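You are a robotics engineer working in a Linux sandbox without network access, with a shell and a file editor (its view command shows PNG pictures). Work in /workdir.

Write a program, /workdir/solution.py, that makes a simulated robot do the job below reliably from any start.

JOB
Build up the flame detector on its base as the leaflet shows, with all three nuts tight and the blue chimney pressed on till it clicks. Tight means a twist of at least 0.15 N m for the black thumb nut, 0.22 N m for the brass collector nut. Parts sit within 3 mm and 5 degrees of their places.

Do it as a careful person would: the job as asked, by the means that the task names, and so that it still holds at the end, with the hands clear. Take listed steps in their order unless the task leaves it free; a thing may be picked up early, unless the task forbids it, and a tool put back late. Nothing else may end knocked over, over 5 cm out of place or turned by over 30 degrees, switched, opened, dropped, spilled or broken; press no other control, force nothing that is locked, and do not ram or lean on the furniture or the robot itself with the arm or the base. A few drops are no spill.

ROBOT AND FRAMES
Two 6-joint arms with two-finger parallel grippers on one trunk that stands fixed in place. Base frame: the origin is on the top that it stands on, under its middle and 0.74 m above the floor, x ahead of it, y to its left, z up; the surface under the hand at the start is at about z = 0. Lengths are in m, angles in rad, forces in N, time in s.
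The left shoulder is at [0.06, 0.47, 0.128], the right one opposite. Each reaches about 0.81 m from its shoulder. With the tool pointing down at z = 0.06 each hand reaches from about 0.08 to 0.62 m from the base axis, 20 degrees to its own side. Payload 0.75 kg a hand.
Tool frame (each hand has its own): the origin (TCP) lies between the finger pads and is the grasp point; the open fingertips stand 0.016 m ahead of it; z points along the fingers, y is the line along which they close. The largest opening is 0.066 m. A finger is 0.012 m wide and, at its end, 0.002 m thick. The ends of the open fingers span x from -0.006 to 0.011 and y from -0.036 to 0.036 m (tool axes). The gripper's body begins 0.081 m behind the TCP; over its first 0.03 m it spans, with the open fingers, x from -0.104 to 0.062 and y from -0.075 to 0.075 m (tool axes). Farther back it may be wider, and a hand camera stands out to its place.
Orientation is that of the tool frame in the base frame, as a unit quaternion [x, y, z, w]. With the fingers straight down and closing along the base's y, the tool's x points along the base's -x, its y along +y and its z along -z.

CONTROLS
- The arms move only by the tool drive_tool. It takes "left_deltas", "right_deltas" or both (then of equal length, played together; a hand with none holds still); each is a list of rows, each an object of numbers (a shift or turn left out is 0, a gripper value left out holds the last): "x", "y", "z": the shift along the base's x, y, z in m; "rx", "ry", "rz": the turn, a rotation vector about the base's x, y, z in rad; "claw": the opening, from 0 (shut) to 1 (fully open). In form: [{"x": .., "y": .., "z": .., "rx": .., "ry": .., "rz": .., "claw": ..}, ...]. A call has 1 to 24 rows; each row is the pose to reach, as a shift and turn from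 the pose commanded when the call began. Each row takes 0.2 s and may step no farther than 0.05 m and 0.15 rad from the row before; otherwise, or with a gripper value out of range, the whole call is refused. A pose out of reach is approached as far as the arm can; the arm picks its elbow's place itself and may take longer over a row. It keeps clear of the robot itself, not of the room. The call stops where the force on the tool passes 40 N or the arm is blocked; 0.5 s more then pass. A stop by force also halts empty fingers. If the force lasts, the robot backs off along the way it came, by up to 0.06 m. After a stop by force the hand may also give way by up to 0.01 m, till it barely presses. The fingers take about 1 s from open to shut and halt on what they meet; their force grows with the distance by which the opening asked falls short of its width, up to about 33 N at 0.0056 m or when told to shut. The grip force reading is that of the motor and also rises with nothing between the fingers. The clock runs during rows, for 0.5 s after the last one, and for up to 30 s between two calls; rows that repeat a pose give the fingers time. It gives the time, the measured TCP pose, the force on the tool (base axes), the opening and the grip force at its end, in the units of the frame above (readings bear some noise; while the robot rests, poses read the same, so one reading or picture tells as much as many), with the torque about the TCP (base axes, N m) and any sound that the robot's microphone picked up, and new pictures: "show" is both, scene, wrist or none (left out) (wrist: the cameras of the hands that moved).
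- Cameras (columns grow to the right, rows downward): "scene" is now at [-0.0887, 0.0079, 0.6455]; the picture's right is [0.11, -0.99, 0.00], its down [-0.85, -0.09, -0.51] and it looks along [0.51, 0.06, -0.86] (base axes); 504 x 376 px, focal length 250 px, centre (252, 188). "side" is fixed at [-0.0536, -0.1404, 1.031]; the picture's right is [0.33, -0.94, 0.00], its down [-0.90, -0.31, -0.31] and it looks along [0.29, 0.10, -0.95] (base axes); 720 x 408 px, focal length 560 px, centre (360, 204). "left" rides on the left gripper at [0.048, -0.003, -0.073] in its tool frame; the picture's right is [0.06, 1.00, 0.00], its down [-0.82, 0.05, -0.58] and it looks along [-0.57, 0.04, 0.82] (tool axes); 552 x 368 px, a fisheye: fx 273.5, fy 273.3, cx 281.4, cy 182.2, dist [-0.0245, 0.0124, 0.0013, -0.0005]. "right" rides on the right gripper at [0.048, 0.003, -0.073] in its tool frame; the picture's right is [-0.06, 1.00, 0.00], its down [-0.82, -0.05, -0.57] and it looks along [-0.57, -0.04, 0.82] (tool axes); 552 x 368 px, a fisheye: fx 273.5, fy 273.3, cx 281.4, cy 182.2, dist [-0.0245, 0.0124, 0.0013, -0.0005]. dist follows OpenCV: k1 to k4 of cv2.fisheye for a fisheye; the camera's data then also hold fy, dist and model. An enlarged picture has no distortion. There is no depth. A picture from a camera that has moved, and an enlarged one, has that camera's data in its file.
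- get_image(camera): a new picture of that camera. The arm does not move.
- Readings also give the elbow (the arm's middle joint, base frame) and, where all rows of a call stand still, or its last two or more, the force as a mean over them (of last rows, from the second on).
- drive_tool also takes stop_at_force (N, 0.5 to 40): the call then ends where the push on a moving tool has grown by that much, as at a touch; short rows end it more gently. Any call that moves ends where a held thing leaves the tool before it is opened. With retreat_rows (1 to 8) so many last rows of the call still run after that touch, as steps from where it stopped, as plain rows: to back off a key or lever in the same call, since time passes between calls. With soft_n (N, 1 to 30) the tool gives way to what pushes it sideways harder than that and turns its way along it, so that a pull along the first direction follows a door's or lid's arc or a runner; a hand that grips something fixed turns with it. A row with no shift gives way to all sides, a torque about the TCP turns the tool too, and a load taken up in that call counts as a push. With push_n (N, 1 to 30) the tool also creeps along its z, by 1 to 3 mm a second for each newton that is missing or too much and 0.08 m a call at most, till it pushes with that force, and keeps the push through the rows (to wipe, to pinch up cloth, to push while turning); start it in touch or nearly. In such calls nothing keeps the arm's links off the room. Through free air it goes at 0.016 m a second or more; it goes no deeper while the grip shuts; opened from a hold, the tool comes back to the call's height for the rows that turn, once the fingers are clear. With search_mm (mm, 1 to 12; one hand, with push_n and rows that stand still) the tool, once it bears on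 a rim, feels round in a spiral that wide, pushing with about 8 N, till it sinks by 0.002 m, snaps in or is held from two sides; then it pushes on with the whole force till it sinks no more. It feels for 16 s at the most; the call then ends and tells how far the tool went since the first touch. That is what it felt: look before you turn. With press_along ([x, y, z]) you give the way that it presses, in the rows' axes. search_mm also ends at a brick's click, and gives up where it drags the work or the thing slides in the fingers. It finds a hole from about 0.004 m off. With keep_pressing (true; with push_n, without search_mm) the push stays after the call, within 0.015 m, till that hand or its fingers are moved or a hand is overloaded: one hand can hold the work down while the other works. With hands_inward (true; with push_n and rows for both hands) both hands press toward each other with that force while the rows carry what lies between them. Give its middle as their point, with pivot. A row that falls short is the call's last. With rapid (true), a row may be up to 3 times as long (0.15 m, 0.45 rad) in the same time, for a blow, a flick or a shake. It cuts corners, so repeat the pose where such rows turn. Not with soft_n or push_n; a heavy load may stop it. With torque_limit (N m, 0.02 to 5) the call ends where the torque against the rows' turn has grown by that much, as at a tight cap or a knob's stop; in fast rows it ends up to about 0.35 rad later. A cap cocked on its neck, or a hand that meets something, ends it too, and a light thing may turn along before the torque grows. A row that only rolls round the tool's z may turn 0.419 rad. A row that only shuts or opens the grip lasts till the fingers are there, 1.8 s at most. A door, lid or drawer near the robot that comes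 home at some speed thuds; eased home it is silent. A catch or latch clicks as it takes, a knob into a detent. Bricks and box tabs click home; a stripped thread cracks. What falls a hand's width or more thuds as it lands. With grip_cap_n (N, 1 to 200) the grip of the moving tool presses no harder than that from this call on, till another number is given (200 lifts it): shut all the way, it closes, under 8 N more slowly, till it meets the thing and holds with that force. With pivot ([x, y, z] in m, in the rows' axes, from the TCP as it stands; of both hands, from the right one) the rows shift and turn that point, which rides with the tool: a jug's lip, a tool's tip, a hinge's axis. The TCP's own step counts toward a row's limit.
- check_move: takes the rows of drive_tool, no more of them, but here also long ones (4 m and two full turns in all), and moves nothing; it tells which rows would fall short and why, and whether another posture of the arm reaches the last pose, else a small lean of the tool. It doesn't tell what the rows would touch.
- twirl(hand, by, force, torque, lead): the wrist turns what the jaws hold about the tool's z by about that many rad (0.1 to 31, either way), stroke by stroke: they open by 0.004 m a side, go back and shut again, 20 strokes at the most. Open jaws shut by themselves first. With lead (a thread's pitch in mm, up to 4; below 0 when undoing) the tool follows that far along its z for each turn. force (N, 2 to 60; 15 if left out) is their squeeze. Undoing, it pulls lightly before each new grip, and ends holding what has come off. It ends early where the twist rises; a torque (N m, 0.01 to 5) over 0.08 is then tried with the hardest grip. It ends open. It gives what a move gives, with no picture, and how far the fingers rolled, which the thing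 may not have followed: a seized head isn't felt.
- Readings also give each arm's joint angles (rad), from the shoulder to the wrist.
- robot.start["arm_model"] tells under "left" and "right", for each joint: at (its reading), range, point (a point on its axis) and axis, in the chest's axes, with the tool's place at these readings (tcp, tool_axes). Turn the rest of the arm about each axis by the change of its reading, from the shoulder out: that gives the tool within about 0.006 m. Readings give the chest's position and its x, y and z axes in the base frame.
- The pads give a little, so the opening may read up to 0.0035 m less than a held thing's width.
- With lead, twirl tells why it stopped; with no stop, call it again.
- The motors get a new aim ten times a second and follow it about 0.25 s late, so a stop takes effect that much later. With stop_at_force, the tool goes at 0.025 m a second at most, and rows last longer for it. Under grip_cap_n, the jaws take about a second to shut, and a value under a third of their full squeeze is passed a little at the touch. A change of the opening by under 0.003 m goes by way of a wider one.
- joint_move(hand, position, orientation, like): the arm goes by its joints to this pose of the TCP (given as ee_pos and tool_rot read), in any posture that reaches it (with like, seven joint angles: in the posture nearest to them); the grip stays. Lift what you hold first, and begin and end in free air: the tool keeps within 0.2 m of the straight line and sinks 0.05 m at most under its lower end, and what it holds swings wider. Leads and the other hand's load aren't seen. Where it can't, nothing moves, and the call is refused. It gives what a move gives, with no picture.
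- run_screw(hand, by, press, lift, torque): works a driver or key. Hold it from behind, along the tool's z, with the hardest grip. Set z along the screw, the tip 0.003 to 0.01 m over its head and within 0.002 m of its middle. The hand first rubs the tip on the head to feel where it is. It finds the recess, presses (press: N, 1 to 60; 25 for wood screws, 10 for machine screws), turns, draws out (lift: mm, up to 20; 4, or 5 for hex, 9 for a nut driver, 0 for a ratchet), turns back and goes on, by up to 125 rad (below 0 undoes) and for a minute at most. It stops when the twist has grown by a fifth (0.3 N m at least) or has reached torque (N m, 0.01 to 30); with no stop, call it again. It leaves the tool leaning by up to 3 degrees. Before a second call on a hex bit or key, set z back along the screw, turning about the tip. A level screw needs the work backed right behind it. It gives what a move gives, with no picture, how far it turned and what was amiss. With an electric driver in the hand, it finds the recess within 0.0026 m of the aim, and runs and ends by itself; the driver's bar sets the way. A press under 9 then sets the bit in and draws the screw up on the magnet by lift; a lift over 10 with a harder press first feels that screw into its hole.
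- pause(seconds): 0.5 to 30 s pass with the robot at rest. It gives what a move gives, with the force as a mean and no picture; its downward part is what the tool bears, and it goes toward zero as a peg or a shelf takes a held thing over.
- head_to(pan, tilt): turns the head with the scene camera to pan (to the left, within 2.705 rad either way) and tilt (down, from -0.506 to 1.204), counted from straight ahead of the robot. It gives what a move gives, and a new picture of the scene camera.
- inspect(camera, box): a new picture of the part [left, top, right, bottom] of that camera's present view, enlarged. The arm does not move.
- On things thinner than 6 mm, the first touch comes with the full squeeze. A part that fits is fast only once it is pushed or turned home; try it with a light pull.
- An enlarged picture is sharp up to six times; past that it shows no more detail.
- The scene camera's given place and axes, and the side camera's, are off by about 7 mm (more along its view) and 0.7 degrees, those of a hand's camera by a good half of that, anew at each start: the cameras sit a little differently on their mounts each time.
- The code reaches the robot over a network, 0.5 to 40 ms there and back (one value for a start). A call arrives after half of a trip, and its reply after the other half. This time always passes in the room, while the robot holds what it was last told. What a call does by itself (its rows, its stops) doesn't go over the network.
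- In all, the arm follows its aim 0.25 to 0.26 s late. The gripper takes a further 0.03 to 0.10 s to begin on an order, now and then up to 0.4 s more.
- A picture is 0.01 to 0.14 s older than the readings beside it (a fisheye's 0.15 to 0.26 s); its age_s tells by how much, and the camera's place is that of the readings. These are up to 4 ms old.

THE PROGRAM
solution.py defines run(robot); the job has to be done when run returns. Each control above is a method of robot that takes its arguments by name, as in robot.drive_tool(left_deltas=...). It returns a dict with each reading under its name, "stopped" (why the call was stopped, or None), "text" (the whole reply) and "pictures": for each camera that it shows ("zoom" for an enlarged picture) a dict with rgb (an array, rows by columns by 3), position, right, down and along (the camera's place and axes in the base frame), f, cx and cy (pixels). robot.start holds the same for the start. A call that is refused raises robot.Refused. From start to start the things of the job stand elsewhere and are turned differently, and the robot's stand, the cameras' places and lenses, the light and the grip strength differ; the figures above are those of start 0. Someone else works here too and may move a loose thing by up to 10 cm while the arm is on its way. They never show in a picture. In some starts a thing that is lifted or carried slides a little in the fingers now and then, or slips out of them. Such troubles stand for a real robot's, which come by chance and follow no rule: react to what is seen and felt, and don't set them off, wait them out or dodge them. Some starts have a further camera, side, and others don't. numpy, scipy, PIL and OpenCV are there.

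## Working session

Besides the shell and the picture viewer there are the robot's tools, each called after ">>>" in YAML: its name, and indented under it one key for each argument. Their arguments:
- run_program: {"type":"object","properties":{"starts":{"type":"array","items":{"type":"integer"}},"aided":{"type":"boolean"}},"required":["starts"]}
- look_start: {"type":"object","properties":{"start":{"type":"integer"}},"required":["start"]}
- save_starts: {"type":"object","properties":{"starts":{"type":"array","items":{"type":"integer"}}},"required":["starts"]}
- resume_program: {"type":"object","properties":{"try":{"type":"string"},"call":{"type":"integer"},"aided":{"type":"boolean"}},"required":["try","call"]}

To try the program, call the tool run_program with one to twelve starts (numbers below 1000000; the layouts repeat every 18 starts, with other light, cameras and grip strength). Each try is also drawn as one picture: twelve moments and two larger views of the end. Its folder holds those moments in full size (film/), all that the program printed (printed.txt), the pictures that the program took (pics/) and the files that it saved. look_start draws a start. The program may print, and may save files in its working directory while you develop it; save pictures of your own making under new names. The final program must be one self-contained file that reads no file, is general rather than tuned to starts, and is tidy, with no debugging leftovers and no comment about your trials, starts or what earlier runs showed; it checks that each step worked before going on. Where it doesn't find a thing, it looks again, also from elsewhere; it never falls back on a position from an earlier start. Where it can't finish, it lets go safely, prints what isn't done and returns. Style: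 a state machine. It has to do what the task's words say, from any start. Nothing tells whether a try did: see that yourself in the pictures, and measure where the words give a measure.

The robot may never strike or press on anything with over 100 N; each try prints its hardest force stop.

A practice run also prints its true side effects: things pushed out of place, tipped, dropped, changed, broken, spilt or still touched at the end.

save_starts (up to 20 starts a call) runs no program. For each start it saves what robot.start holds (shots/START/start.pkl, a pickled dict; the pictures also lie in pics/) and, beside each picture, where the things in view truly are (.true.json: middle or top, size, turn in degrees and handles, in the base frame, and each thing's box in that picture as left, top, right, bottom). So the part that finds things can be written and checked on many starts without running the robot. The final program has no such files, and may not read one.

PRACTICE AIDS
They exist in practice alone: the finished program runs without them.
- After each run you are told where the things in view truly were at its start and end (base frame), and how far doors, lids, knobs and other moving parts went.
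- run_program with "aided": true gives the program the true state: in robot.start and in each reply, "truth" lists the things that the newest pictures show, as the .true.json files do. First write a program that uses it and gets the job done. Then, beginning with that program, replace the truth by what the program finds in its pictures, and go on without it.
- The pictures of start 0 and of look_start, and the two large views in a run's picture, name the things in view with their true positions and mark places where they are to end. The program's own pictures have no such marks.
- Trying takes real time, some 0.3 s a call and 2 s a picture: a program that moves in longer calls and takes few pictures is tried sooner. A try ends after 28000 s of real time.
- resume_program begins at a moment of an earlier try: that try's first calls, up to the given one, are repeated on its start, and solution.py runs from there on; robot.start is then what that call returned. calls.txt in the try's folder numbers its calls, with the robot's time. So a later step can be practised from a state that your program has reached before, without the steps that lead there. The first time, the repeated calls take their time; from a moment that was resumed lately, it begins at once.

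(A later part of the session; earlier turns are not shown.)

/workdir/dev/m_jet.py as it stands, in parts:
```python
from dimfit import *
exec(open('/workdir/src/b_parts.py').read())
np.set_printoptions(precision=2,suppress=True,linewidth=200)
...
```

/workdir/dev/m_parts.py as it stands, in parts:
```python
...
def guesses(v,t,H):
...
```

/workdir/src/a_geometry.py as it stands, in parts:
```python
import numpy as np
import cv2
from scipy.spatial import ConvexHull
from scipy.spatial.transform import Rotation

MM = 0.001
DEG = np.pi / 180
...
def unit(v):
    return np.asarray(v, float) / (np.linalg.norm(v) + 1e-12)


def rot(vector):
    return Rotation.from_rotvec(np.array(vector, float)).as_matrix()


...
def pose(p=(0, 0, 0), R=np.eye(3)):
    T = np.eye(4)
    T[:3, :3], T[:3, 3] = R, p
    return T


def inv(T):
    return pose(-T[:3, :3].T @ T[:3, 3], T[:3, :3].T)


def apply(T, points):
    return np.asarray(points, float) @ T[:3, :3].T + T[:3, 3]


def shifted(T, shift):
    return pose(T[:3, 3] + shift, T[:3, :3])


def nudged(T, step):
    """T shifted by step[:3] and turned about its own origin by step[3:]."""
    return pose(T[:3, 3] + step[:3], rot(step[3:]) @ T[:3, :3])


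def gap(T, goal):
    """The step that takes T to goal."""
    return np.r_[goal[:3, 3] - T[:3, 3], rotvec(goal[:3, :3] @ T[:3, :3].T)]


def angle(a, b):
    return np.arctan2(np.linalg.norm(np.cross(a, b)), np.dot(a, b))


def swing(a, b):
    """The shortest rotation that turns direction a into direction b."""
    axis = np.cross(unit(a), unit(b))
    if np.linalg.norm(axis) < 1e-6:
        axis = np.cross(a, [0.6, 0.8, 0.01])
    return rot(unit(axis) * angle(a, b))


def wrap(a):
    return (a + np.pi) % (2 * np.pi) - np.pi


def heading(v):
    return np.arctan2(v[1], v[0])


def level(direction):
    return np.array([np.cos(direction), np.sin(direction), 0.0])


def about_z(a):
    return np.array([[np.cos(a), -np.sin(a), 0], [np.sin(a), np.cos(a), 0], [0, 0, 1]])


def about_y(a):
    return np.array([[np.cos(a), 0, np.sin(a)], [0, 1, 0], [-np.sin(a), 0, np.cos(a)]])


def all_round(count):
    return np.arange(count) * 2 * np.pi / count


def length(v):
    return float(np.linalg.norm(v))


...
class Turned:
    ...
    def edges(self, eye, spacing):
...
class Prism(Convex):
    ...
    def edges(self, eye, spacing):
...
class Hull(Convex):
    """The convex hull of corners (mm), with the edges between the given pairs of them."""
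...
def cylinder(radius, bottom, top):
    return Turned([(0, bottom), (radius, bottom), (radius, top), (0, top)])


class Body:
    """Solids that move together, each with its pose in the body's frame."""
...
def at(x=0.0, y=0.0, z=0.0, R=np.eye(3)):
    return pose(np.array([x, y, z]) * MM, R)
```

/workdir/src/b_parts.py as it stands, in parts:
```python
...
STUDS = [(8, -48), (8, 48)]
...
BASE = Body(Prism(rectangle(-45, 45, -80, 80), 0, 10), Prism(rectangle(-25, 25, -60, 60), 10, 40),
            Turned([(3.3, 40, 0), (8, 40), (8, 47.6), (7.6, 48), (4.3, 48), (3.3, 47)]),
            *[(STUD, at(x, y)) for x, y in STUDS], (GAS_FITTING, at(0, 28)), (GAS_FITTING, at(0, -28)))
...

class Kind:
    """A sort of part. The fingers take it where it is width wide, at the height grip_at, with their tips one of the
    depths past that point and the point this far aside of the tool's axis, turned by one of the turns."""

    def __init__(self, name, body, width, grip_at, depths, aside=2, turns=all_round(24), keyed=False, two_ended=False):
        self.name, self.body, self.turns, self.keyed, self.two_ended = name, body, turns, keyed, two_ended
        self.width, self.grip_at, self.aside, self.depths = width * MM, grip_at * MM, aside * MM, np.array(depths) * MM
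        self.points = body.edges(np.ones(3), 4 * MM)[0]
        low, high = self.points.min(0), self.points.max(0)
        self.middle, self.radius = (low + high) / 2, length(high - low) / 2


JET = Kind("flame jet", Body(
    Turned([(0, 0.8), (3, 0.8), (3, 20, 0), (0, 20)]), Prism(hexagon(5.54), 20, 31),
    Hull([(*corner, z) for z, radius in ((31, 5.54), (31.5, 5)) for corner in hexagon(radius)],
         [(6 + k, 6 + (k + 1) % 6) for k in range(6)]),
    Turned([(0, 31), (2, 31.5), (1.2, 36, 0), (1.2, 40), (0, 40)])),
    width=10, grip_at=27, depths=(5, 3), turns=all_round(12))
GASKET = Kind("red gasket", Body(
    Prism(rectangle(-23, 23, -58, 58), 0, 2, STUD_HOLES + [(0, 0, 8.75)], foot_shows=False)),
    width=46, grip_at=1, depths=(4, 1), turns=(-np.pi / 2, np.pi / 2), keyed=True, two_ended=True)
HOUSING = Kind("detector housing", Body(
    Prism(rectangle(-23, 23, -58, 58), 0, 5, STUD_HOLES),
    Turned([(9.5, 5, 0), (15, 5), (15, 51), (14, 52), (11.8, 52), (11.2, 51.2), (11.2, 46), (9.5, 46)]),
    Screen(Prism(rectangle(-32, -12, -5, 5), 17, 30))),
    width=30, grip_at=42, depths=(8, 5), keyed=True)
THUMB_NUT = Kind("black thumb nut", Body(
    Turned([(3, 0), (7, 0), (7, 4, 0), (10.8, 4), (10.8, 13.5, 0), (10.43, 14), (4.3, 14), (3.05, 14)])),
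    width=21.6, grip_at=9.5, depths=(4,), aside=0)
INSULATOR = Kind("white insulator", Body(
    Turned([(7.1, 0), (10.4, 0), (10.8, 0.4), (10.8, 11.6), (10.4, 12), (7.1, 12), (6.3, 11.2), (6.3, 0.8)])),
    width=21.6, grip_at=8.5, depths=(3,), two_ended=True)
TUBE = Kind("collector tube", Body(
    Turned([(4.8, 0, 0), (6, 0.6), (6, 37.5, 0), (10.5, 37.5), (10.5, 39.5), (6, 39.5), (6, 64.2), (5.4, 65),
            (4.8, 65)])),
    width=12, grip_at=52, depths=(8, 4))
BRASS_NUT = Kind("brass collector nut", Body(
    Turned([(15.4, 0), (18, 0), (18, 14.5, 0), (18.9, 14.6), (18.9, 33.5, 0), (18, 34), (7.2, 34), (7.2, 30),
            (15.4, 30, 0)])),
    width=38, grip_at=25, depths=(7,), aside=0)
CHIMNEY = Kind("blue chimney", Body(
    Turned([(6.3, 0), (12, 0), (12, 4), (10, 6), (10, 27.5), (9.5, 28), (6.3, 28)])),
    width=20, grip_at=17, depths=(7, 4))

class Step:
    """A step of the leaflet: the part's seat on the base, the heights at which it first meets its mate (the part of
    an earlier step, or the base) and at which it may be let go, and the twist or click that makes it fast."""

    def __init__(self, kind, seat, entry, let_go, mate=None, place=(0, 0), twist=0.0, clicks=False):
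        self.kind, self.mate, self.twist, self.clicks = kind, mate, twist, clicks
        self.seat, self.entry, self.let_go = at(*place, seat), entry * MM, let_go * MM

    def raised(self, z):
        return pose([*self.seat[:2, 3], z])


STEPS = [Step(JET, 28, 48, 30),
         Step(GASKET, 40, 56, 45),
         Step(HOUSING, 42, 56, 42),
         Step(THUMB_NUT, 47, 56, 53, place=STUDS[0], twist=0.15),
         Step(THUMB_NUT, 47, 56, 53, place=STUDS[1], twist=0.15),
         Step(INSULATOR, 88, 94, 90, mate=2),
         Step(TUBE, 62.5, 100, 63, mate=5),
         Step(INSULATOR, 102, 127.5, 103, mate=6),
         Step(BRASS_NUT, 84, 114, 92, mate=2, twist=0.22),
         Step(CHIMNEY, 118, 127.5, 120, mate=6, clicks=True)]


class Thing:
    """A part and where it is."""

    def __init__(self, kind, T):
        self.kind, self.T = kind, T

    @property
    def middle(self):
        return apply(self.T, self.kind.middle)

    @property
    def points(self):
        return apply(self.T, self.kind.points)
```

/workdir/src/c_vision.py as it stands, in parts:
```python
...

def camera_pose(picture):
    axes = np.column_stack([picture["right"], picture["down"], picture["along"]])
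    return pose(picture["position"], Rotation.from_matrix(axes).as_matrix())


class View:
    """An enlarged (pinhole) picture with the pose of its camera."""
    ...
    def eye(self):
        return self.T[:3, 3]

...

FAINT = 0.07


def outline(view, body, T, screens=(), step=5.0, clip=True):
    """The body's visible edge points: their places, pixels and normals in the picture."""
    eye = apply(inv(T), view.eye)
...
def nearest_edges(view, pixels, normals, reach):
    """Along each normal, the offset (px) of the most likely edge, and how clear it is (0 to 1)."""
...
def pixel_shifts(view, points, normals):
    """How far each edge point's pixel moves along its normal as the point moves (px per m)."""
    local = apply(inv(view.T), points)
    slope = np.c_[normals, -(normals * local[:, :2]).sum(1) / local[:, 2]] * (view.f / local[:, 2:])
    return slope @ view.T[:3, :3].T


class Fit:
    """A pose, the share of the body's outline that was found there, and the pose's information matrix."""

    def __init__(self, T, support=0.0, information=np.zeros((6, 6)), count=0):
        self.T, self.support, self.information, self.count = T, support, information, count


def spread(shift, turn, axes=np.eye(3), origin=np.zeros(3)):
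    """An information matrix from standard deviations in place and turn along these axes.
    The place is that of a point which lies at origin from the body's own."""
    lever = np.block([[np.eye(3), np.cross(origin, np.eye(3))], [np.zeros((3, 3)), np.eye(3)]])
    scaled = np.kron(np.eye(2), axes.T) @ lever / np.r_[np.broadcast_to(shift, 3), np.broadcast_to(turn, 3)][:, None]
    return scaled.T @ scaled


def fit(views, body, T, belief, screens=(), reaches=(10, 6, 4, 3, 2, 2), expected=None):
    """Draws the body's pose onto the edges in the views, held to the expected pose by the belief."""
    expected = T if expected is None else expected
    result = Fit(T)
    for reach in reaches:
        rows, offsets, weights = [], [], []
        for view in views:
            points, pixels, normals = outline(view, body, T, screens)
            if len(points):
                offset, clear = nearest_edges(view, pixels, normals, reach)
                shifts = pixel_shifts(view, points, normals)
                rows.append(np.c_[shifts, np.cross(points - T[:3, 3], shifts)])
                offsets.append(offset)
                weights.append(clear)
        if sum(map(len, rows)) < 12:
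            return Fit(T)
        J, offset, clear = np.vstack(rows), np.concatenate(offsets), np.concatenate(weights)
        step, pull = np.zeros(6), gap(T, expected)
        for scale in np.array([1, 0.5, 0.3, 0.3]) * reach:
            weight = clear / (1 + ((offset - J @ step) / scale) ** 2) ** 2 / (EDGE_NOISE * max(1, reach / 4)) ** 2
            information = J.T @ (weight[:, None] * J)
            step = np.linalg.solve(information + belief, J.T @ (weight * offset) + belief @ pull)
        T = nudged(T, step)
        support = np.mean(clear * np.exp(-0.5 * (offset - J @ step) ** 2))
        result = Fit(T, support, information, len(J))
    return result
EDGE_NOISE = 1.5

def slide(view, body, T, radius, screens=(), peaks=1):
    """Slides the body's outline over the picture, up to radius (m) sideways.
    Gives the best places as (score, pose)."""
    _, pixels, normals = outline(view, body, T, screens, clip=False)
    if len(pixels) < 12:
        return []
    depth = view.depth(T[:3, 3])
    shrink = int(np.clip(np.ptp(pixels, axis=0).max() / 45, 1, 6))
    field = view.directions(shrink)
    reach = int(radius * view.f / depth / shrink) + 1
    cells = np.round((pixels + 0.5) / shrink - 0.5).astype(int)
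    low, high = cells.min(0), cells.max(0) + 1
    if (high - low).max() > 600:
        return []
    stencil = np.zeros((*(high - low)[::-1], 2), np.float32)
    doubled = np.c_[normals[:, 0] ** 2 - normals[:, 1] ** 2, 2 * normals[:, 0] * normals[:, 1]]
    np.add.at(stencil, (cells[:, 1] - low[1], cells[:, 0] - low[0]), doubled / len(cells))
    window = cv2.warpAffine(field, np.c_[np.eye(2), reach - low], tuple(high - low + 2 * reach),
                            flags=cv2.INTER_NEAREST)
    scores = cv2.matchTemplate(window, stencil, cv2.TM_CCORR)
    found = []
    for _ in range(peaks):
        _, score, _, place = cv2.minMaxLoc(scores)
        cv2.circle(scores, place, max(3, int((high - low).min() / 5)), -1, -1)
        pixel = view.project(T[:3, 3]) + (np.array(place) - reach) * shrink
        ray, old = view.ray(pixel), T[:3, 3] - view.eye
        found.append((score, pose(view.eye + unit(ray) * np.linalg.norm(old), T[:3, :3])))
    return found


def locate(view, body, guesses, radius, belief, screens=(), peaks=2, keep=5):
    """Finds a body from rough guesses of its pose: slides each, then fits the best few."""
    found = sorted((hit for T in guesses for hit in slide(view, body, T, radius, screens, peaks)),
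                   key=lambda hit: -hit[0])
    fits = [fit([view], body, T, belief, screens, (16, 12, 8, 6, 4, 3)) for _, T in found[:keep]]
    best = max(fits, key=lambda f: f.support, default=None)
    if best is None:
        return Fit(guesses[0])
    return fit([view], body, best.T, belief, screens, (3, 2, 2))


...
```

```bash
cd /workdir && python3 - <<'E'
s=open('src/b_parts.py').read()
s=s.replace("(10.8, 4), (10.8, 13.5, 0), (10.43, 14)","(10.9, 4), (10.9, 13.5, 0), (10.43, 14)")
a=s.index("class Kind:"); b=s.index("JET = Kind")
s=s[:a]+'''class Kind:
    """A sort of part. The fingers take it where it is width wide, at the height grip_at, with their tips one of the
    depths past that point and the point this far aside of the tool's axis. Flats are the headings of its flat sides."""

    def __init__(self, name, body, width, grip_at, depths, aside=2, flats=(), keyed=False, two_ended=False):
        self.name, self.body, self.flats, self.keyed, self.two_ended = name, body, np.array(flats), keyed, two_ended
        self.width, self.aside, self.depths = width * MM, aside * MM, np.array(depths) * MM
        self.waist = grip_at * MM * Z
        self.points = body.edges(np.ones(3), 4 * MM)[0]
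        low, high = self.points.min(0), self.points.max(0)
        self.middle, self.radius = (low + high) / 2, length(high - low) / 2
        self.end_over_end = pose(2 * self.middle[2] * Z, np.diag([1.0, -1.0, -1.0]))

    def off_flat(self, direction):
        """The turn from this heading to the nearest flat side."""
        return min(wrap(self.flats - direction), key=abs, default=0.0)


'''+s[b:]
s=s.replace("depths=(5, 3), turns=all_round(12))","depths=(5, 3), flats=all_round(6) + np.pi / 6)")
s=s.replace("turns=(-np.pi / 2, np.pi / 2), keyed","flats=(0, np.pi), keyed")
a=s.index("class Step:"); b=s.index("class Thing:")
s=s[:a]+'''class Step:
    """A step of the leaflet. Heights over the base: of the part's seat, of where it may be let go, of where it meets
    its mate (the part of an earlier step, or the base) and of where it is clear of all that stands beneath it.
    A twist or a click makes it fast."""

    def __init__(self, kind, seat, let_go, entry, clear=0, mate=None, place=(0, 0), twist=0.0, clicks=False):
        self.kind, self.mate, self.twist, self.clicks = kind, mate, twist, clicks
        self.seat, self.let_go, self.entry, self.clear = at(*place, seat), let_go * MM, entry * MM, max(clear, entry) * MM

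    def raised(self, z):
        return pose([*self.seat[:2, 3], z])


STEPS = [Step(JET, 28, 30, 48),
         Step(GASKET, 40, 45, 56, clear=68),
         Step(HOUSING, 42, 42, 56, clear=68),
         Step(THUMB_NUT, 47, 53, 56, place=STUDS[0], twist=0.15),
         Step(THUMB_NUT, 47, 53, 56, place=STUDS[1], twist=0.15),
         Step(INSULATOR, 88, 90, 94, mate=2),
         Step(TUBE, 62.5, 63, 100, mate=5),
         Step(INSULATOR, 102, 103, 127.5, mate=6),
         Step(BRASS_NUT, 84, 91, 97.5, clear=127.5, mate=2, twist=0.22),
         Step(CHIMNEY, 118, 120, 127.5, mate=6, clicks=True)]


'''+s[b:]
open('src/b_parts.py','w').write(s)

s=open('src/c_vision.py').read()
a=s.index("class Fit:"); b=s.index("def slide(")
s=s[:a]+'''class Fit:
    """A pose and the share of the body's outline that was found there."""

    def __init__(self, T, support=0.0):
        self.T, self.support = T, support


class Belief:
    """How far a body may be from its expected pose: standard deviations, along these axes, of the place of one of
    its points and of its turn."""

    def __init__(self, shift, turn, axes=np.eye(3), point=np.zeros(3)):
        self.point = point
        self.scale = np.kron(np.eye(2), axes.T) / np.r_[np.broadcast_to(shift, 3), np.broadcast_to(turn, 3)][:, None]

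    def stiffness(self, T):
        lever = np.block([[np.eye(3), np.cross(T[:3, :3] @ self.point, np.eye(3))], [np.zeros((3, 3)), np.eye(3)]])
        return lever.T @ self.scale.T @ self.scale @ lever


def fit(views, body, T, belief, screens=(), reaches=(10, 6, 4, 3, 2, 2), expected=None):
    """Draws the body's pose onto the edges in the views, held to the expected pose by the belief."""
    expected = T if expected is None else expected
    stiffness, support = belief.stiffness(expected), 0.0
    for reach in reaches:
        rows, offsets, weights = [], [], []
        for view in views:
            points, pixels, normals = outline(view, body, T, screens)
            if len(points):
                offset, clear = nearest_edges(view, pixels, normals, reach)
                shifts = pixel_shifts(view, points, normals)
                rows.append(np.c_[shifts, np.cross(points - T[:3, 3], shifts)])
                offsets.append(offset)
                weights.append(clear)
        if sum(map(len, rows)) < 12:
            return Fit(T)
        J, offset, clear = np.vstack(rows), np.concatenate(offsets), np.concatenate(weights)
        step, pull = np.zeros(6), stiffness @ gap(T, expected)
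        for scale in np.array([1, 0.5, 0.3, 0.3]) * reach:
            weight = clear / (1 + ((offset - J @ step) / scale) ** 2) ** 2 / (EDGE_NOISE * max(1, reach / 4)) ** 2
            step = np.linalg.solve(J.T @ (weight[:, None] * J) + stiffness, J.T @ (weight * offset) + pull)
        T = nudged(T, step)
        support = np.mean(clear * np.exp(-0.5 * (offset - J @ step) ** 2))
    return Fit(T, support)


def best(fits):
    return max(fits, key=lambda found: found.support)


'''+s[b:]
s=s.replace("FAINT = 0.07\n\n\n","")
s=s.replace("def camera_pose(picture):","FAINT = 0.07\nEDGE_NOISE = 1.5\n\n\ndef camera_pose(picture):")
a=s.index("def locate(")
s=s[:a]+'''def locate(view, body, guesses, radius, belief, screens=(), peaks=2, keep=5, adjust=lambda T: T):
    """Finds a body from rough guesses of its pose: slides each, then fits the best few."""
    hits = sorted((hit for T in guesses for hit in slide(view, body, T, radius, screens, peaks)),
                  key=lambda hit: -hit[0])
    fits = []
    for start in [adjust(T) for _, T in hits[:keep]]:
        rough = fit([view], body, start, belief, screens, (12, 8, 6, 4, 3))
        fits.append(fit([view], body, rough.T, belief, screens, (3, 2, 2), start))
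    return best(fits + [Fit(guesses[0])])


def nearer_and_farther(view, T, shares=(0.93, 1.0, 1.07)):
    return [pose(view.eye + share * (T[:3, 3] - view.eye), T[:3, :3]) for share in shares]
'''
open('src/c_vision.py','w').write(s)
E
cat > src/d_arm.py <<'E'


# ---------------------------------------------------------------------------
# An arm with its gripper and hand camera
# ---------------------------------------------------------------------------

FULL_OPENING = 66 * MM
FINGERTIP = 16 * MM
DOWN = np.diag([-1.0, 1.0, -1.0])
ROW_NAMES = ("x", "y", "z", "rx", "ry", "rz")
JOINT_RANGES = np.array([(-2.9, 2.9), (-1.5, 1.35), (0.4, 2.75), (-1.7, 1.7), (0.25, 2.1), (-2.9, 2.9)])
JOINT_PLAY = np.array([0.022, 0.045, 0.025, 0.025, 0.025, 0.03])
SLACK = 15 * MM
STRIDE = 30 * MM

# Sections of a finger in the tool frame (mm): z, least and greatest x, inner and outer y from the pad.
FINGER = np.array([(16, -1.6, 8.4, 0, 1.6), (-10, -10.8, 13.5, 2.5, 13.3), (-50, -25, 22, 6, 32), (-81, -25, 22, 6, 32)])


def fingers(opening):
    """Both fingers in the tool frame: their ends with edges, the rest as a screen."""
    solids = []
    for side in (-1, 1):
        end, middle, root = [[(x, side * (y + opening / 2 / MM), z) for y in (y0, y1) for x in (x1, x0)]
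                             for z, x0, x1, y0, y1 in FINGER[:3]]
        solids += [Hull(end + middle, [(0, 1), (0, 2), (1, 5), (2, 6)]), Hull(middle + root)]
    return Body(*solids)


def grid(*axes):
    return np.stack(np.meshgrid(*axes), -1).reshape(-1, len(axes)).astype(float)


@lru_cache(None)
def hand_points(opening):
    """Points on the gripper's outside, in the tool frame."""
    points = [grid(np.linspace(-104, 62, 12), np.linspace(-75, 75, 11), [-81]),
              grid(np.linspace(-104, 62, 7), np.linspace(-75, 75, 7), [-115]),
              grid([35, 48, 62], [-20, 0, 20], [-68]), grid([-45, 0, 45], [-45, 0, 45], [-150, -200])]
    for z in (16, 13, 10, 6, 2, -3, -10, -18, -28, -39, -52, -66):
        x0, x1, y0, y1 = [np.interp(-z, -FINGER[:, 0], FINGER[:, k]) for k in range(1, 5)]
        across = np.linspace(y0, y1, 3) + opening / 2 / MM
        points.append(grid(np.linspace(x0, x1, 5), np.r_[across, -across], [z]))
    return np.vstack(points) * MM


class Setback(Exception):
    """A step cannot go on as it was begun."""


class Arm:
    """Poses are those of the true tool: the joint readings corrected by the estimated offsets."""

    def __init__(self, robot, side):
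        self.robot, self.side = robot, side
        model = robot.start["arm_model"][side]
        shoulder, elbow, wrist, tcp = np.array([model["point"][k] for k in (1, 3, 5)] + [model["tcp"]])
        self.shoulder = shoulder + robot.start["chest position"]
        self.lengths = np.linalg.norm([elbow - shoulder, wrist - elbow, tcp - wrist], axis=1)
        self.offsets = np.zeros(6)
        self.note(robot.start)
        self.lens = robot.start["pictures"][side]
        self.mount = inv(self.tool) @ camera_pose(self.lens)

    def forward(self, q):
        upper, fore = about_z(q[0]) @ about_y(q[1]), about_z(q[0]) @ about_y(q[1] + q[2])
        R = fore @ about_z(q[3]) @ about_y(q[4]) @ about_z(q[5])
        return pose(self.shoulder + np.array([upper[:, 2], fore[:, 2], R[:, 2]]).T @ self.lengths, R)

    def joints(self, T):
        upper, fore, hand = self.lengths
        w = T[:3, 3] - hand * T[:3, 2] - self.shoulder
        bend = np.arccos(min(1, (w @ w - upper ** 2 - fore ** 2) / (2 * upper * fore)))
        lean = np.arctan2(np.hypot(w[0], w[1]), w[2]) - np.arctan2(fore * np.sin(bend), upper + fore * np.cos(bend))
        R = (about_z(heading(w)) @ about_y(lean + bend)).T @ T[:3, :3]
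        return np.array([heading(w), lean, bend, heading(R[:, 2]), np.arctan2(np.hypot(R[0, 2], R[1, 2]), R[2, 2]),
                         np.arctan2(R[2, 1], -R[2, 0])])

    def leeway(self, q):
        """How far (rad) this posture keeps the joints from the ends of their useful ranges."""
        return min((q - self.offsets - JOINT_RANGES[:, 0]).min(), (JOINT_RANGES[:, 1] - q + self.offsets).min())

    def outward(self, point):
        return heading(point - self.shoulder)

    def note(self, reply):
        def reading(name):
            return reply[f"{self.side}_{name}"]
        self.q = self.joints(pose(reading("ee_pos"), Rotation.from_quat(reading("tool_rot")).as_matrix()))
        self.opening, self.squeeze = reading("grip_width"), reading("grip_force")
        self.force, self.torque = np.array(reading("contact_force")), np.array(reading("ft_torque"))

    @property
    def tool(self):
        return self.forward(self.q + self.offsets)

    def drive(self, steps, openings=None, **options):
        """One call of rows: steps from the present pose, with one opening for all or one for each."""
        rows = [dict(zip(ROW_NAMES, map(float, step))) for step in steps]
        if openings is not None:
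            claws = np.broadcast_to(np.clip(np.array(openings) / FULL_OPENING, 0, 1), len(rows))
            rows = [dict(row, claw=float(claw)) for row, claw in zip(rows, claws)]
        reply = self.robot.drive_tool(**{f"{self.side}_deltas": rows}, **options)
        self.note(reply)
        if reply["stopped"] and "left the tool" in reply["stopped"]:
            raise Setback("the part slipped out of the fingers")
        return reply

    def line(self, start, goal, pace=STRIDE):
        """Postures along a straight line, with the wrist turning the way its joints allow."""
        q0, q1, shift = self.joints(start), self.joints(goal), (goal - start)[:3, 3]
        count = int(length(shift) / pace) + 1
        while True:
            poses = [pose(start[:3, 3] + share * shift, self.forward(q0 + share * (q1 - q0))[:3, :3])
                     for share in np.linspace(0, 1, count + 1)]
            if max(length(gap(a, b)[3:]) for a, b in zip(poses, poses[1:])) < 0.12:
                return [self.joints(T) for T in poses[1:]]
            count += 1 + count // 5

    def through(self, poses):
        """Postures from here through these poses, with a short rest at each."""
        postures = []
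        for start, goal in zip([self.tool, *poses], poses):
            postures += self.line(start, goal) + [self.joints(goal)]
        return postures

    def play(self, postures, opening=None):
        """Moves through free air along these postures, in as many calls as it takes."""
        while postures:
            count = len(postures) % 22 or 22
            batch = self.line(self.tool, self.forward(postures[0]), 45 * MM) + postures[1:count]
            origin, postures = self.forward(self.q), batch[24:] + postures[count:]
            reply = self.drive([gap(origin, self.forward(q - self.offsets)) for q in batch[:24]], opening)
            if reply["stopped"]:
                raise Setback(f"the {self.side} arm was stopped on its way")

    def run_up(self, goal):
        """The joint offsets from which every joint meets the goal as it will go on moving on the way down."""
        onward = self.joints(shifted(goal, -2 * MM * Z)) - self.joints(goal)
        moves = np.abs(onward) > 2e-4
        return -np.where(moves, np.sign(onward), 0.8) * np.maximum(np.abs(onward) * 8, JOINT_PLAY)

    def approach(self, goal, via=(), straight=0.0, opening=None):
        """Comes down to the goal, the last stretch straight, with the friction and play of all joints taken up."""
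        above = shifted(goal, straight * Z)
        q, back = self.joints(above), self.run_up(above)
        if straight and not via:
            via = [shifted(self.tool, (straight + SLACK) * Z)]
        postures = self.through([*via, self.forward(q + back)]) + [q + share * back for share in (0.7, 0.4, 0.15)]
        self.play(postures + self.line(above, goal, 8 * MM) + [self.joints(goal)] * 2, opening)

    def settle(self, goal, within, tries, straight=0.0, point=np.zeros(3)):
        """Repeats the approach until this point of the tool rests at its goal; each try allows a little more."""
        for attempt in range(tries):
            miss = apply(goal, point) - apply(self.tool, point)
            if length(miss[:2]) < within * (1 + 0.1 * attempt) and abs(miss[2]) < 2.5 * MM \
                    and length(gap(self.tool, goal)[3:]) < 1.2 * DEG:
                return
            self.approach(goal, straight=straight)

    def push(self, shift, force):
        """Moves straight on by this shift, or until the hand meets this force."""
        count = int(np.clip(length(shift) / MM, 2, 22))
        steps = [np.r_[shift * min(k, count) / count, 0, 0, 0] for k in range(1, count + 2)]
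        return self.drive(steps, stop_at_force=force)

    def rise(self, height, way=Z):
        count = int((height + SLACK) / (12 * MM)) + 1
        self.drive([np.r_[way * (height + SLACK) * k / count, 0, 0, 0] for k in range(1, count + 1)])

    def grip(self, opening, force=200):
        self.drive(np.zeros((2, 6)), opening, grip_cap_n=force)

    def look(self, points, margin):
        """An enlarged picture of the hand camera round these points."""
        camera = self.tool @ self.mount
        local = apply(inv(camera), points)
        off_axis = np.arctan2(np.hypot(local[:, 0], local[:, 1]), local[:, 2])
        bent = off_axis * np.polyval([*self.lens["dist"][::-1], 1], off_axis ** 2)
        pixels = self.lens["f"] * (bent / np.hypot(local[:, 0], local[:, 1]))[:, None] * local[:, :2]
        pixels += self.lens["cx"], self.lens["cy"]
        margin *= self.lens["f"] / np.linalg.norm(local, axis=1).mean()
        size = np.array(self.lens["rgb"].shape[1::-1])
        low, high = np.clip(pixels.min(0) - margin, 0, size), np.clip(pixels.max(0) + margin, 0, size)
        half = np.clip((high - low) / 2, 35, 180)
        centre = np.clip((low + high) / 2, half, size - half)
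        reply = self.robot.inspect(camera=self.side, box=[int(v) for v in (*(centre - half), *(centre + half))])
        return View(reply["pictures"]["zoom"], camera)

    def hand(self, opening=None):
        return fingers(self.opening if opening is None else opening), self.tool

    def find_fingers(self):
        """Corrects the camera's place on the hand by where it sees the fingertips."""
        body, T = self.hand()
        view = self.look(apply(T, grid([-0.02, 0.015], [-0.6 * self.opening, 0.6 * self.opening], [0.01])), 8 * MM)
        found = locate(view, body, nearer_and_farther(view, T, (0.9, 0.95, 1, 1.05, 1.1)), 14 * MM,
                       Belief(6 * MM, 0.1 * DEG), peaks=1)
        if found.support > 0.6:
            self.mount = inv(found.T) @ view.T
        return found.support > 0.6
E
cat > src/e_plan.py <<'E'


# ---------------------------------------------------------------------------
# What stands on the table, and planning the hands' poses among it
# ---------------------------------------------------------------------------

ROOMY = 8 * MM
NOTHING = (np.inf, None)
TRUNK = Body(cylinder(52, 0, 25), cylinder(24, 0, 700))
ARM_FOOT = Body(cylinder(125, 0, 25), cylinder(75, 0, 170))


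class Tall:
    """Tall things, known only by points of the table that they cover."""

    def __init__(self, points):
        self.tree = cKDTree(np.vstack([np.reshape(points, (-1, 2)), [(9, 9)]]))

    def distance(self, points):
        aside = self.tree.query(points[:, :2], distance_upper_bound=0.06)[0].clip(None, 0.06)
        return np.maximum(aside - 6 * MM, points[:, 2] - 0.29)


class World:
    def __init__(self, arms):
        self.base, self.fitted, self.loose, self.boards, self.tall = None, [], [], [], Tall([])
        self.robot = [(TRUNK, np.eye(4))] + [(ARM_FOOT, pose([*arm.shoulder[:2], 0])) for arm in arms]

    def assembly(self):
        """The base with what is fitted to it, in the base's frame."""
        return Body(*BASE.members, *[(thing.kind.body, thing.T) for thing in self.fitted])

    def fixtures(self):
        return self.boards + ([(self.assembly(), self.base)] if self.base is not None else [])

    def ground(self, point):
        """The height of what a part at this place would lie on."""
        column = grid([point[0]], [point[1]], np.arange(52.5, 0, -1) * MM)
        inside = np.zeros(len(column), bool)
        for body, T in self.fixtures():
            if length(T[:2, 3] - point[:2]) < 0.14:
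                inside |= body.distance(apply(inv(T), column)) < 0
        return column[inside, 2].max(initial=-0.5 * MM) + 0.5 * MM

    def hovering(self, kind, T):
        """How far a part at this pose is above what lies beneath its lowest side."""
        points = apply(T, kind.points)
        lowest = points[:, 2].min()
        return lowest - self.ground(points[points[:, 2] < lowest + 2 * MM].mean(0))

    def rested(self, kind, T, eye):
        """The pose moved along the line of sight until the part lies on something."""
        for _ in range(2):
            ray = apply(T, kind.middle) - eye
            T = shifted(T, -ray * self.hovering(kind, T) / ray[2])
        return T

    def spare(self, points, margins, without=None):
        """The least room that these points have beyond their margins."""
        least = min(ROOMY, (np.minimum(points[:, 2], self.tall.distance(points)) - margins).min())
        solids = [(body, T, T[:2, 3], 0.14) for body, T in self.robot + self.fixtures()]
        solids += [(thing.kind.body, thing.T, thing.middle[:2], thing.kind.radius)
                   for thing in self.loose if thing is not without]
        for body, T, centre, radius in solids:
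            near = np.hypot(*(points[:, :2] - centre).T) < radius + margins + ROOMY
            if body is not TRUNK:
                near &= points[:, 2] < 0.19
            if near.any():
                least = min(least, (body.distance(apply(inv(T), points[near])) - margins[near]).min())
        return least

    def room(self, T, opening, without=None, load=np.zeros((0, 3))):
        """The room that a hand has at this pose, with these points of a load in the tool frame."""
        points = np.vstack([hand_points(round(opening, 3)), load])
        return self.spare(apply(T, points), MM + 0.06 * np.linalg.norm(points - FINGERTIP * Z, axis=1), without)


def cramp(room):
    """The cost of having only this much room."""
    return np.inf if room < -3.5 * MM else (max(0, 5 * MM - room) / (4 * MM)) ** 2


def strain(arm, T):
    """The cost of a tool pose: near the joints' limits, leaning, or with the camera looking from low down."""
    q = arm.joints(T)
    leeway, lean = arm.leeway(q), np.arccos(np.clip(-T[2, 2], -1, 1))
    if leeway < 0.08:
        return np.inf
    sight = T[2, :3] @ [0.45, 0, -0.89]
    return 5 * max(0, 0.35 - leeway) + (lean / 0.7) ** 2 + 0.04 * q[5] ** 2 + 3 * max(0, 0.5 - sight)


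def cheapest(options, further):
    """Of (cost, option) pairs, the best (cost, result) once further(option) has given more cost and the result."""
    winner = NOTHING
    for cost, option in sorted(options, key=lambda pair: pair[0]):
        if cost >= winner[0]:
            break
        more, result = further(option)
        if cost + more < winner[0]:
            winner = cost + more, result
    return winner


def hold_of(kind, turn, lean, depth):
    """The part's pose in the tool frame for a grasp turned about the part's axis and leaning from it."""
    return inv(pose(kind.waist, about_z(turn) @ about_y(lean) @ DOWN) @ pose([-kind.aside, 0, depth - FINGERTIP]))


def squeezed(kind, held):
    """The pose in the tool frame that a part takes up once the pads press on it."""
    across = heading(held[1, :3])
    R = swing(held[:3, :3] @ level(across + kind.off_flat(across)), Y) @ held[:3, :3]
    return pose(apply(held, kind.waist) * [1, 0, 1] - R @ kind.waist, R)


def fitting(kind, target, held, like):
    """The tool pose that brings a held part to the target; a round part keeps the tool turned much as like is."""
    if kind.keyed:
        return target @ inv(held)
    R = like[:3, :3] @ held[:3, :3]
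    return pose(target[:3, 3], swing(R[:, 2], target[:3, 2]) @ R) @ inv(held)


class Grasp:
    """A way to take a part: the arm, the part's pose in its tool, the opening, and the way in from above."""

    def __init__(self, arm, thing, held, opening):
        self.arm, self.held, self.opening = arm, held, min(opening, FULL_OPENING)
        T = thing.T @ inv(held)
        self.up = unit(Z - T[:3, 1] * T[2, 1])
        self.rise = (thing.points @ self.up).max() - (apply(T, hand_points(0)[-360:]) @ self.up).min() + 4 * MM

    def tool(self, T, above=0.0):
        return shifted(T @ inv(self.held), self.up * above)


class Planner:
    def __init__(self, world, arms):
        self.world, self.arms = world, arms

    def seating(self, arm, step, held, without=None):
        """The best tool pose for letting a held part go on the assembly."""
        target = self.world.base @ step.raised(step.let_go)
        poses = [target @ pose(R=about_z(turn)) @ inv(held) for turn in all_round(1 if step.kind.keyed else 24)]

        def further(T):
            above = shifted(T, (step.clear - step.let_go + 25 * MM) * Z)
            if arm.leeway(arm.joints(above)) < 0:
                return NOTHING
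            return cramp(self.world.room(T, step.kind.width + 8 * MM, without)), T
        return cheapest([(1.5 * strain(arm, T), T) for T in poses], further)

    def spots(self, thing):
        """Free places on the table, near the base, for putting a part down."""
        places = grid(np.arange(0.09, 0.4, 0.02), np.arange(-0.3, 0.31, 0.02), [0.02])
        places = places[np.argsort(np.linalg.norm(places - self.world.base[:3, 3], axis=1))]
        ring = np.array([level(a) * share for a in all_round(12) for share in (0.5, 1)]) * (thing.kind.radius + 0.02)
        found = []
        for place in places:
            points = place + ring - 12 * MM * Z
            if len(found) < 10 and all(length(place - other) > 0.05 for other in found) \
                    and self.world.spare(points, np.zeros(len(points)), thing) > 2 * MM:
                found.append(place)
        return found

    def resting(self, arm, step, thing, held, spots, known):
        """The best pose at which to let a held part go on the table, so that it is easier to fit from there."""
        kind = thing.kind
        upside_down = thing.T[2, 2] < -0.5 and not kind.two_ended
        options = []
        for number, spot in enumerate(spots):
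            for tipped in (90 * DEG,) if upside_down else (0.0,):
                for turn in all_round(12):
                    R = about_z(turn) @ about_y(tipped)
                    rest = pose(spot - R @ kind.middle, R)
                    rest = shifted(rest, -apply(rest, kind.points)[:, 2].min() * Z)
                    key = number, round(turn, 2) if tipped or kind.keyed else 0
                    spins = [heading(side * held[1, :3]) - np.pi / 2 for side in (1, -1)] if tipped else [0.0]
                    for spin in spins:
                        T = rest @ pose(R=about_z(-spin)) @ inv(held)
                        for short in (0.0, 18 * DEG) if kind.radius < 1.5 * kind.width else (0.0,):
                            lean = angle(T[:3, 2], -Z)
                            back = rot(unit(np.cross(T[:3, 2], -Z)) * min(short, lean))
                            U = pose(T[:3, 3], back @ T[:3, :3])
                            U = shifted(U, -apply(U @ held, kind.points)[:, 2].min() * Z)
                            options.append((strain(arm, U) + 4 * short, (U, key, rest)))

        def further(option):
            U, key, rest = option
            cost = cramp(self.world.room(U, kind.width + 8 * MM, thing))
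            if cost < np.inf and key not in known:
                known[key] = self.direct(step, Thing(kind, rest), thing)[0]
            return (cost + known[key], U) if cost < np.inf else NOTHING
        return cheapest(sorted(options, key=lambda pair: pair[0])[:60], further)

    def grasping(self, thing, onward, without):
        """The best grasp, counting the cost of going on with it: onward(arm, held)."""
        kind = thing.kind
        hovering = self.world.hovering(kind, thing.T)
        T = shifted(thing.T, -hovering * Z) if abs(hovering) < 4 * MM else thing.T
        start = heading(T[2, :3]) if abs(T[2, 2]) < 0.97 and not len(kind.flats) else 0.0
        options, known = [], {}
        for turn in start + all_round(24):
            off_flat = abs(kind.off_flat(turn + np.pi / 2))
            slope = abs(T[2, :3] @ level(turn + np.pi / 2))
            if off_flat > (0.01 if kind.keyed else 1) or slope > 0.35:
                continue
            for lean in np.array([0, 12, 24, 36, 48, 60, 75, 90, 110, 130, 150]) * DEG:
                for signed in {lean, -lean}:
                    for shallow, depth in enumerate(kind.depths):
                        held = hold_of(kind, turn, signed, depth)
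                        tool = T @ inv(held)
                        cost = 0.3 * lean + 2 * off_flat + 4 * slope + 0.7 * shallow
                        key = signed, depth, turn if kind.keyed else 0
                        if tool[2, 2] < -0.4:
                            options += [(cost + strain(arm, tool), (arm, held, key)) for arm in self.arms]

        def further(option):
            arm, held, key = option
            if kind.body.distance(apply(inv(held), hand_points(round(kind.width + 3 * MM, 3)))).min() < 0.4 * MM:
                return NOTHING
            choices = []
            for narrow, play in enumerate((15 * MM, 9 * MM)):
                grasp = Grasp(arm, Thing(kind, T), held, kind.width + play)
                choices.append((cramp(self.world.room(grasp.tool(T), grasp.opening, without)) + 0.5 * narrow, grasp))
            cost, grasp = min(choices, key=lambda pair: pair[0])
            above = grasp.tool(T, grasp.rise)
            q = arm.joints(above) + arm.run_up(above)
            if cost == np.inf or arm.leeway(q) < 0:
                return NOTHING
            cost += min(3, cramp(self.world.room(arm.forward(q), grasp.opening, without)))
            if (arm, key) not in known:
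                known[arm, key] = onward(arm, held)[0]
            return cost + known[arm, key], grasp
        return cheapest(options, further)

    def direct(self, step, thing, without):
        return self.grasping(thing, lambda arm, held: self.seating(arm, step, held, without), without)

    def plan(self, step, thing):
        """The best grasp for fitting a part, or failing that for moving it to where it can be fitted from."""
        cost, grasp = self.direct(step, thing, thing)
        if grasp is None:
            spots, known = self.spots(thing), {}
            cost, grasp = self.grasping(thing, lambda arm, held: self.resting(arm, step, thing, held, spots, known),
                                        thing)
        return cost, grasp

    def turning(self, step):
        """The arm, its tool's pose in the base's frame and the angle through which it can roll from there, for taking
        a part on its seat from straight above."""
        kind, options = step.kind, []
        for arm in self.arms:
            outward = arm.outward(self.world.base[:3, 3]) - heading(self.world.base[:3, 0])
            poses = [step.seat @ inv(hold_of(kind, outward + turn, 0, kind.depths[0] + MM))
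                     for turn in np.arange(150, -151, -5) * DEG]
            costs = np.array([strain(arm, self.world.base @ T) + min(9, cramp(
                self.world.room(self.world.base @ T, kind.width + 7 * MM) + 2 * MM)) for T in poses])
            for count in range(6, 31, 2) if step.twist else (0,):
                options += [(costs[k:k + count + 1].max() + (20 / count if count else 0), (arm, poses[k], count * 5 * DEG))
                            for k in range(len(poses) - count)]
        return min(options, key=lambda pair: pair[0])

    def viewpoint(self, arms, point, distance, turn=0.0):
        """The best arm and pose for looking at a point from this far beyond the tool, turned from the plain view."""
        options = []
        for arm in arms:
            for lean in np.array([0, 15, 30]) * DEG:
                for aside in wrap(all_round(12)):
                    R = about_z(arm.outward(point)) @ about_y(-lean) @ about_z(turn + aside) @ DOWN
                    for back in (0, 0.03, 0.06):
                        T = pose(point - R @ [-0.01, 0, distance + back], R)
                        options.append((strain(arm, T) + abs(aside) + 20 * back, (arm, T)))
        return cheapest(options, lambda option: (cramp(self.world.room(option[1], 0.05) - 3 * MM), option))

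    def route(self, arm, goal, opening, without=None, load=np.zeros((0, 3))):
        """Poses through which the hand gets over to above the goal, no higher than it must."""
        start = arm.tool
        halfway = arm.forward((arm.joints(start) + arm.joints(goal)) / 2)
        options = []
        for height in np.arange(0.04, 0.27, 0.02):
            ends = [shifted(T, max(0, height - T[2, 3]) * Z) for T in (start, goal)]
            detour = pose([0.21, (start[1, 3] + goal[1, 3]) / 2, max(T[2, 3] for T in ends)], halfway[:3, :3])
            options += [(10 * height, ends), (10 * height + 1, [ends[0], detour, ends[1]])]

        def further(poses):
            postures = [arm.joints(poses[0])] + [q for a, b in zip(poses, poses[1:]) for q in arm.line(a, b)]
            room = min(self.world.room(arm.forward(q), opening, without, load) for q in postures)
            return ((ROOMY - room) / (2 * MM)) ** 2 + 30 * max(0, -min(map(arm.leeway, postures))), poses
        return [shifted(T, SLACK * Z) for T in cheapest(options, further)[1]]
E
python3 - <<'E'
s=open('/workdir/src/a_geometry.py').read()
s=s.replace('''import numpy as np
import cv2
from scipy.spatial import ConvexHull
''','''from functools import lru_cache

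import cv2
import numpy as np
from scipy.optimize import least_squares
from scipy.spatial import ConvexHull, cKDTree
''')
open('/workdir/src/a_geometry.py','w').write(s)
E
```

```text
(no output)
```

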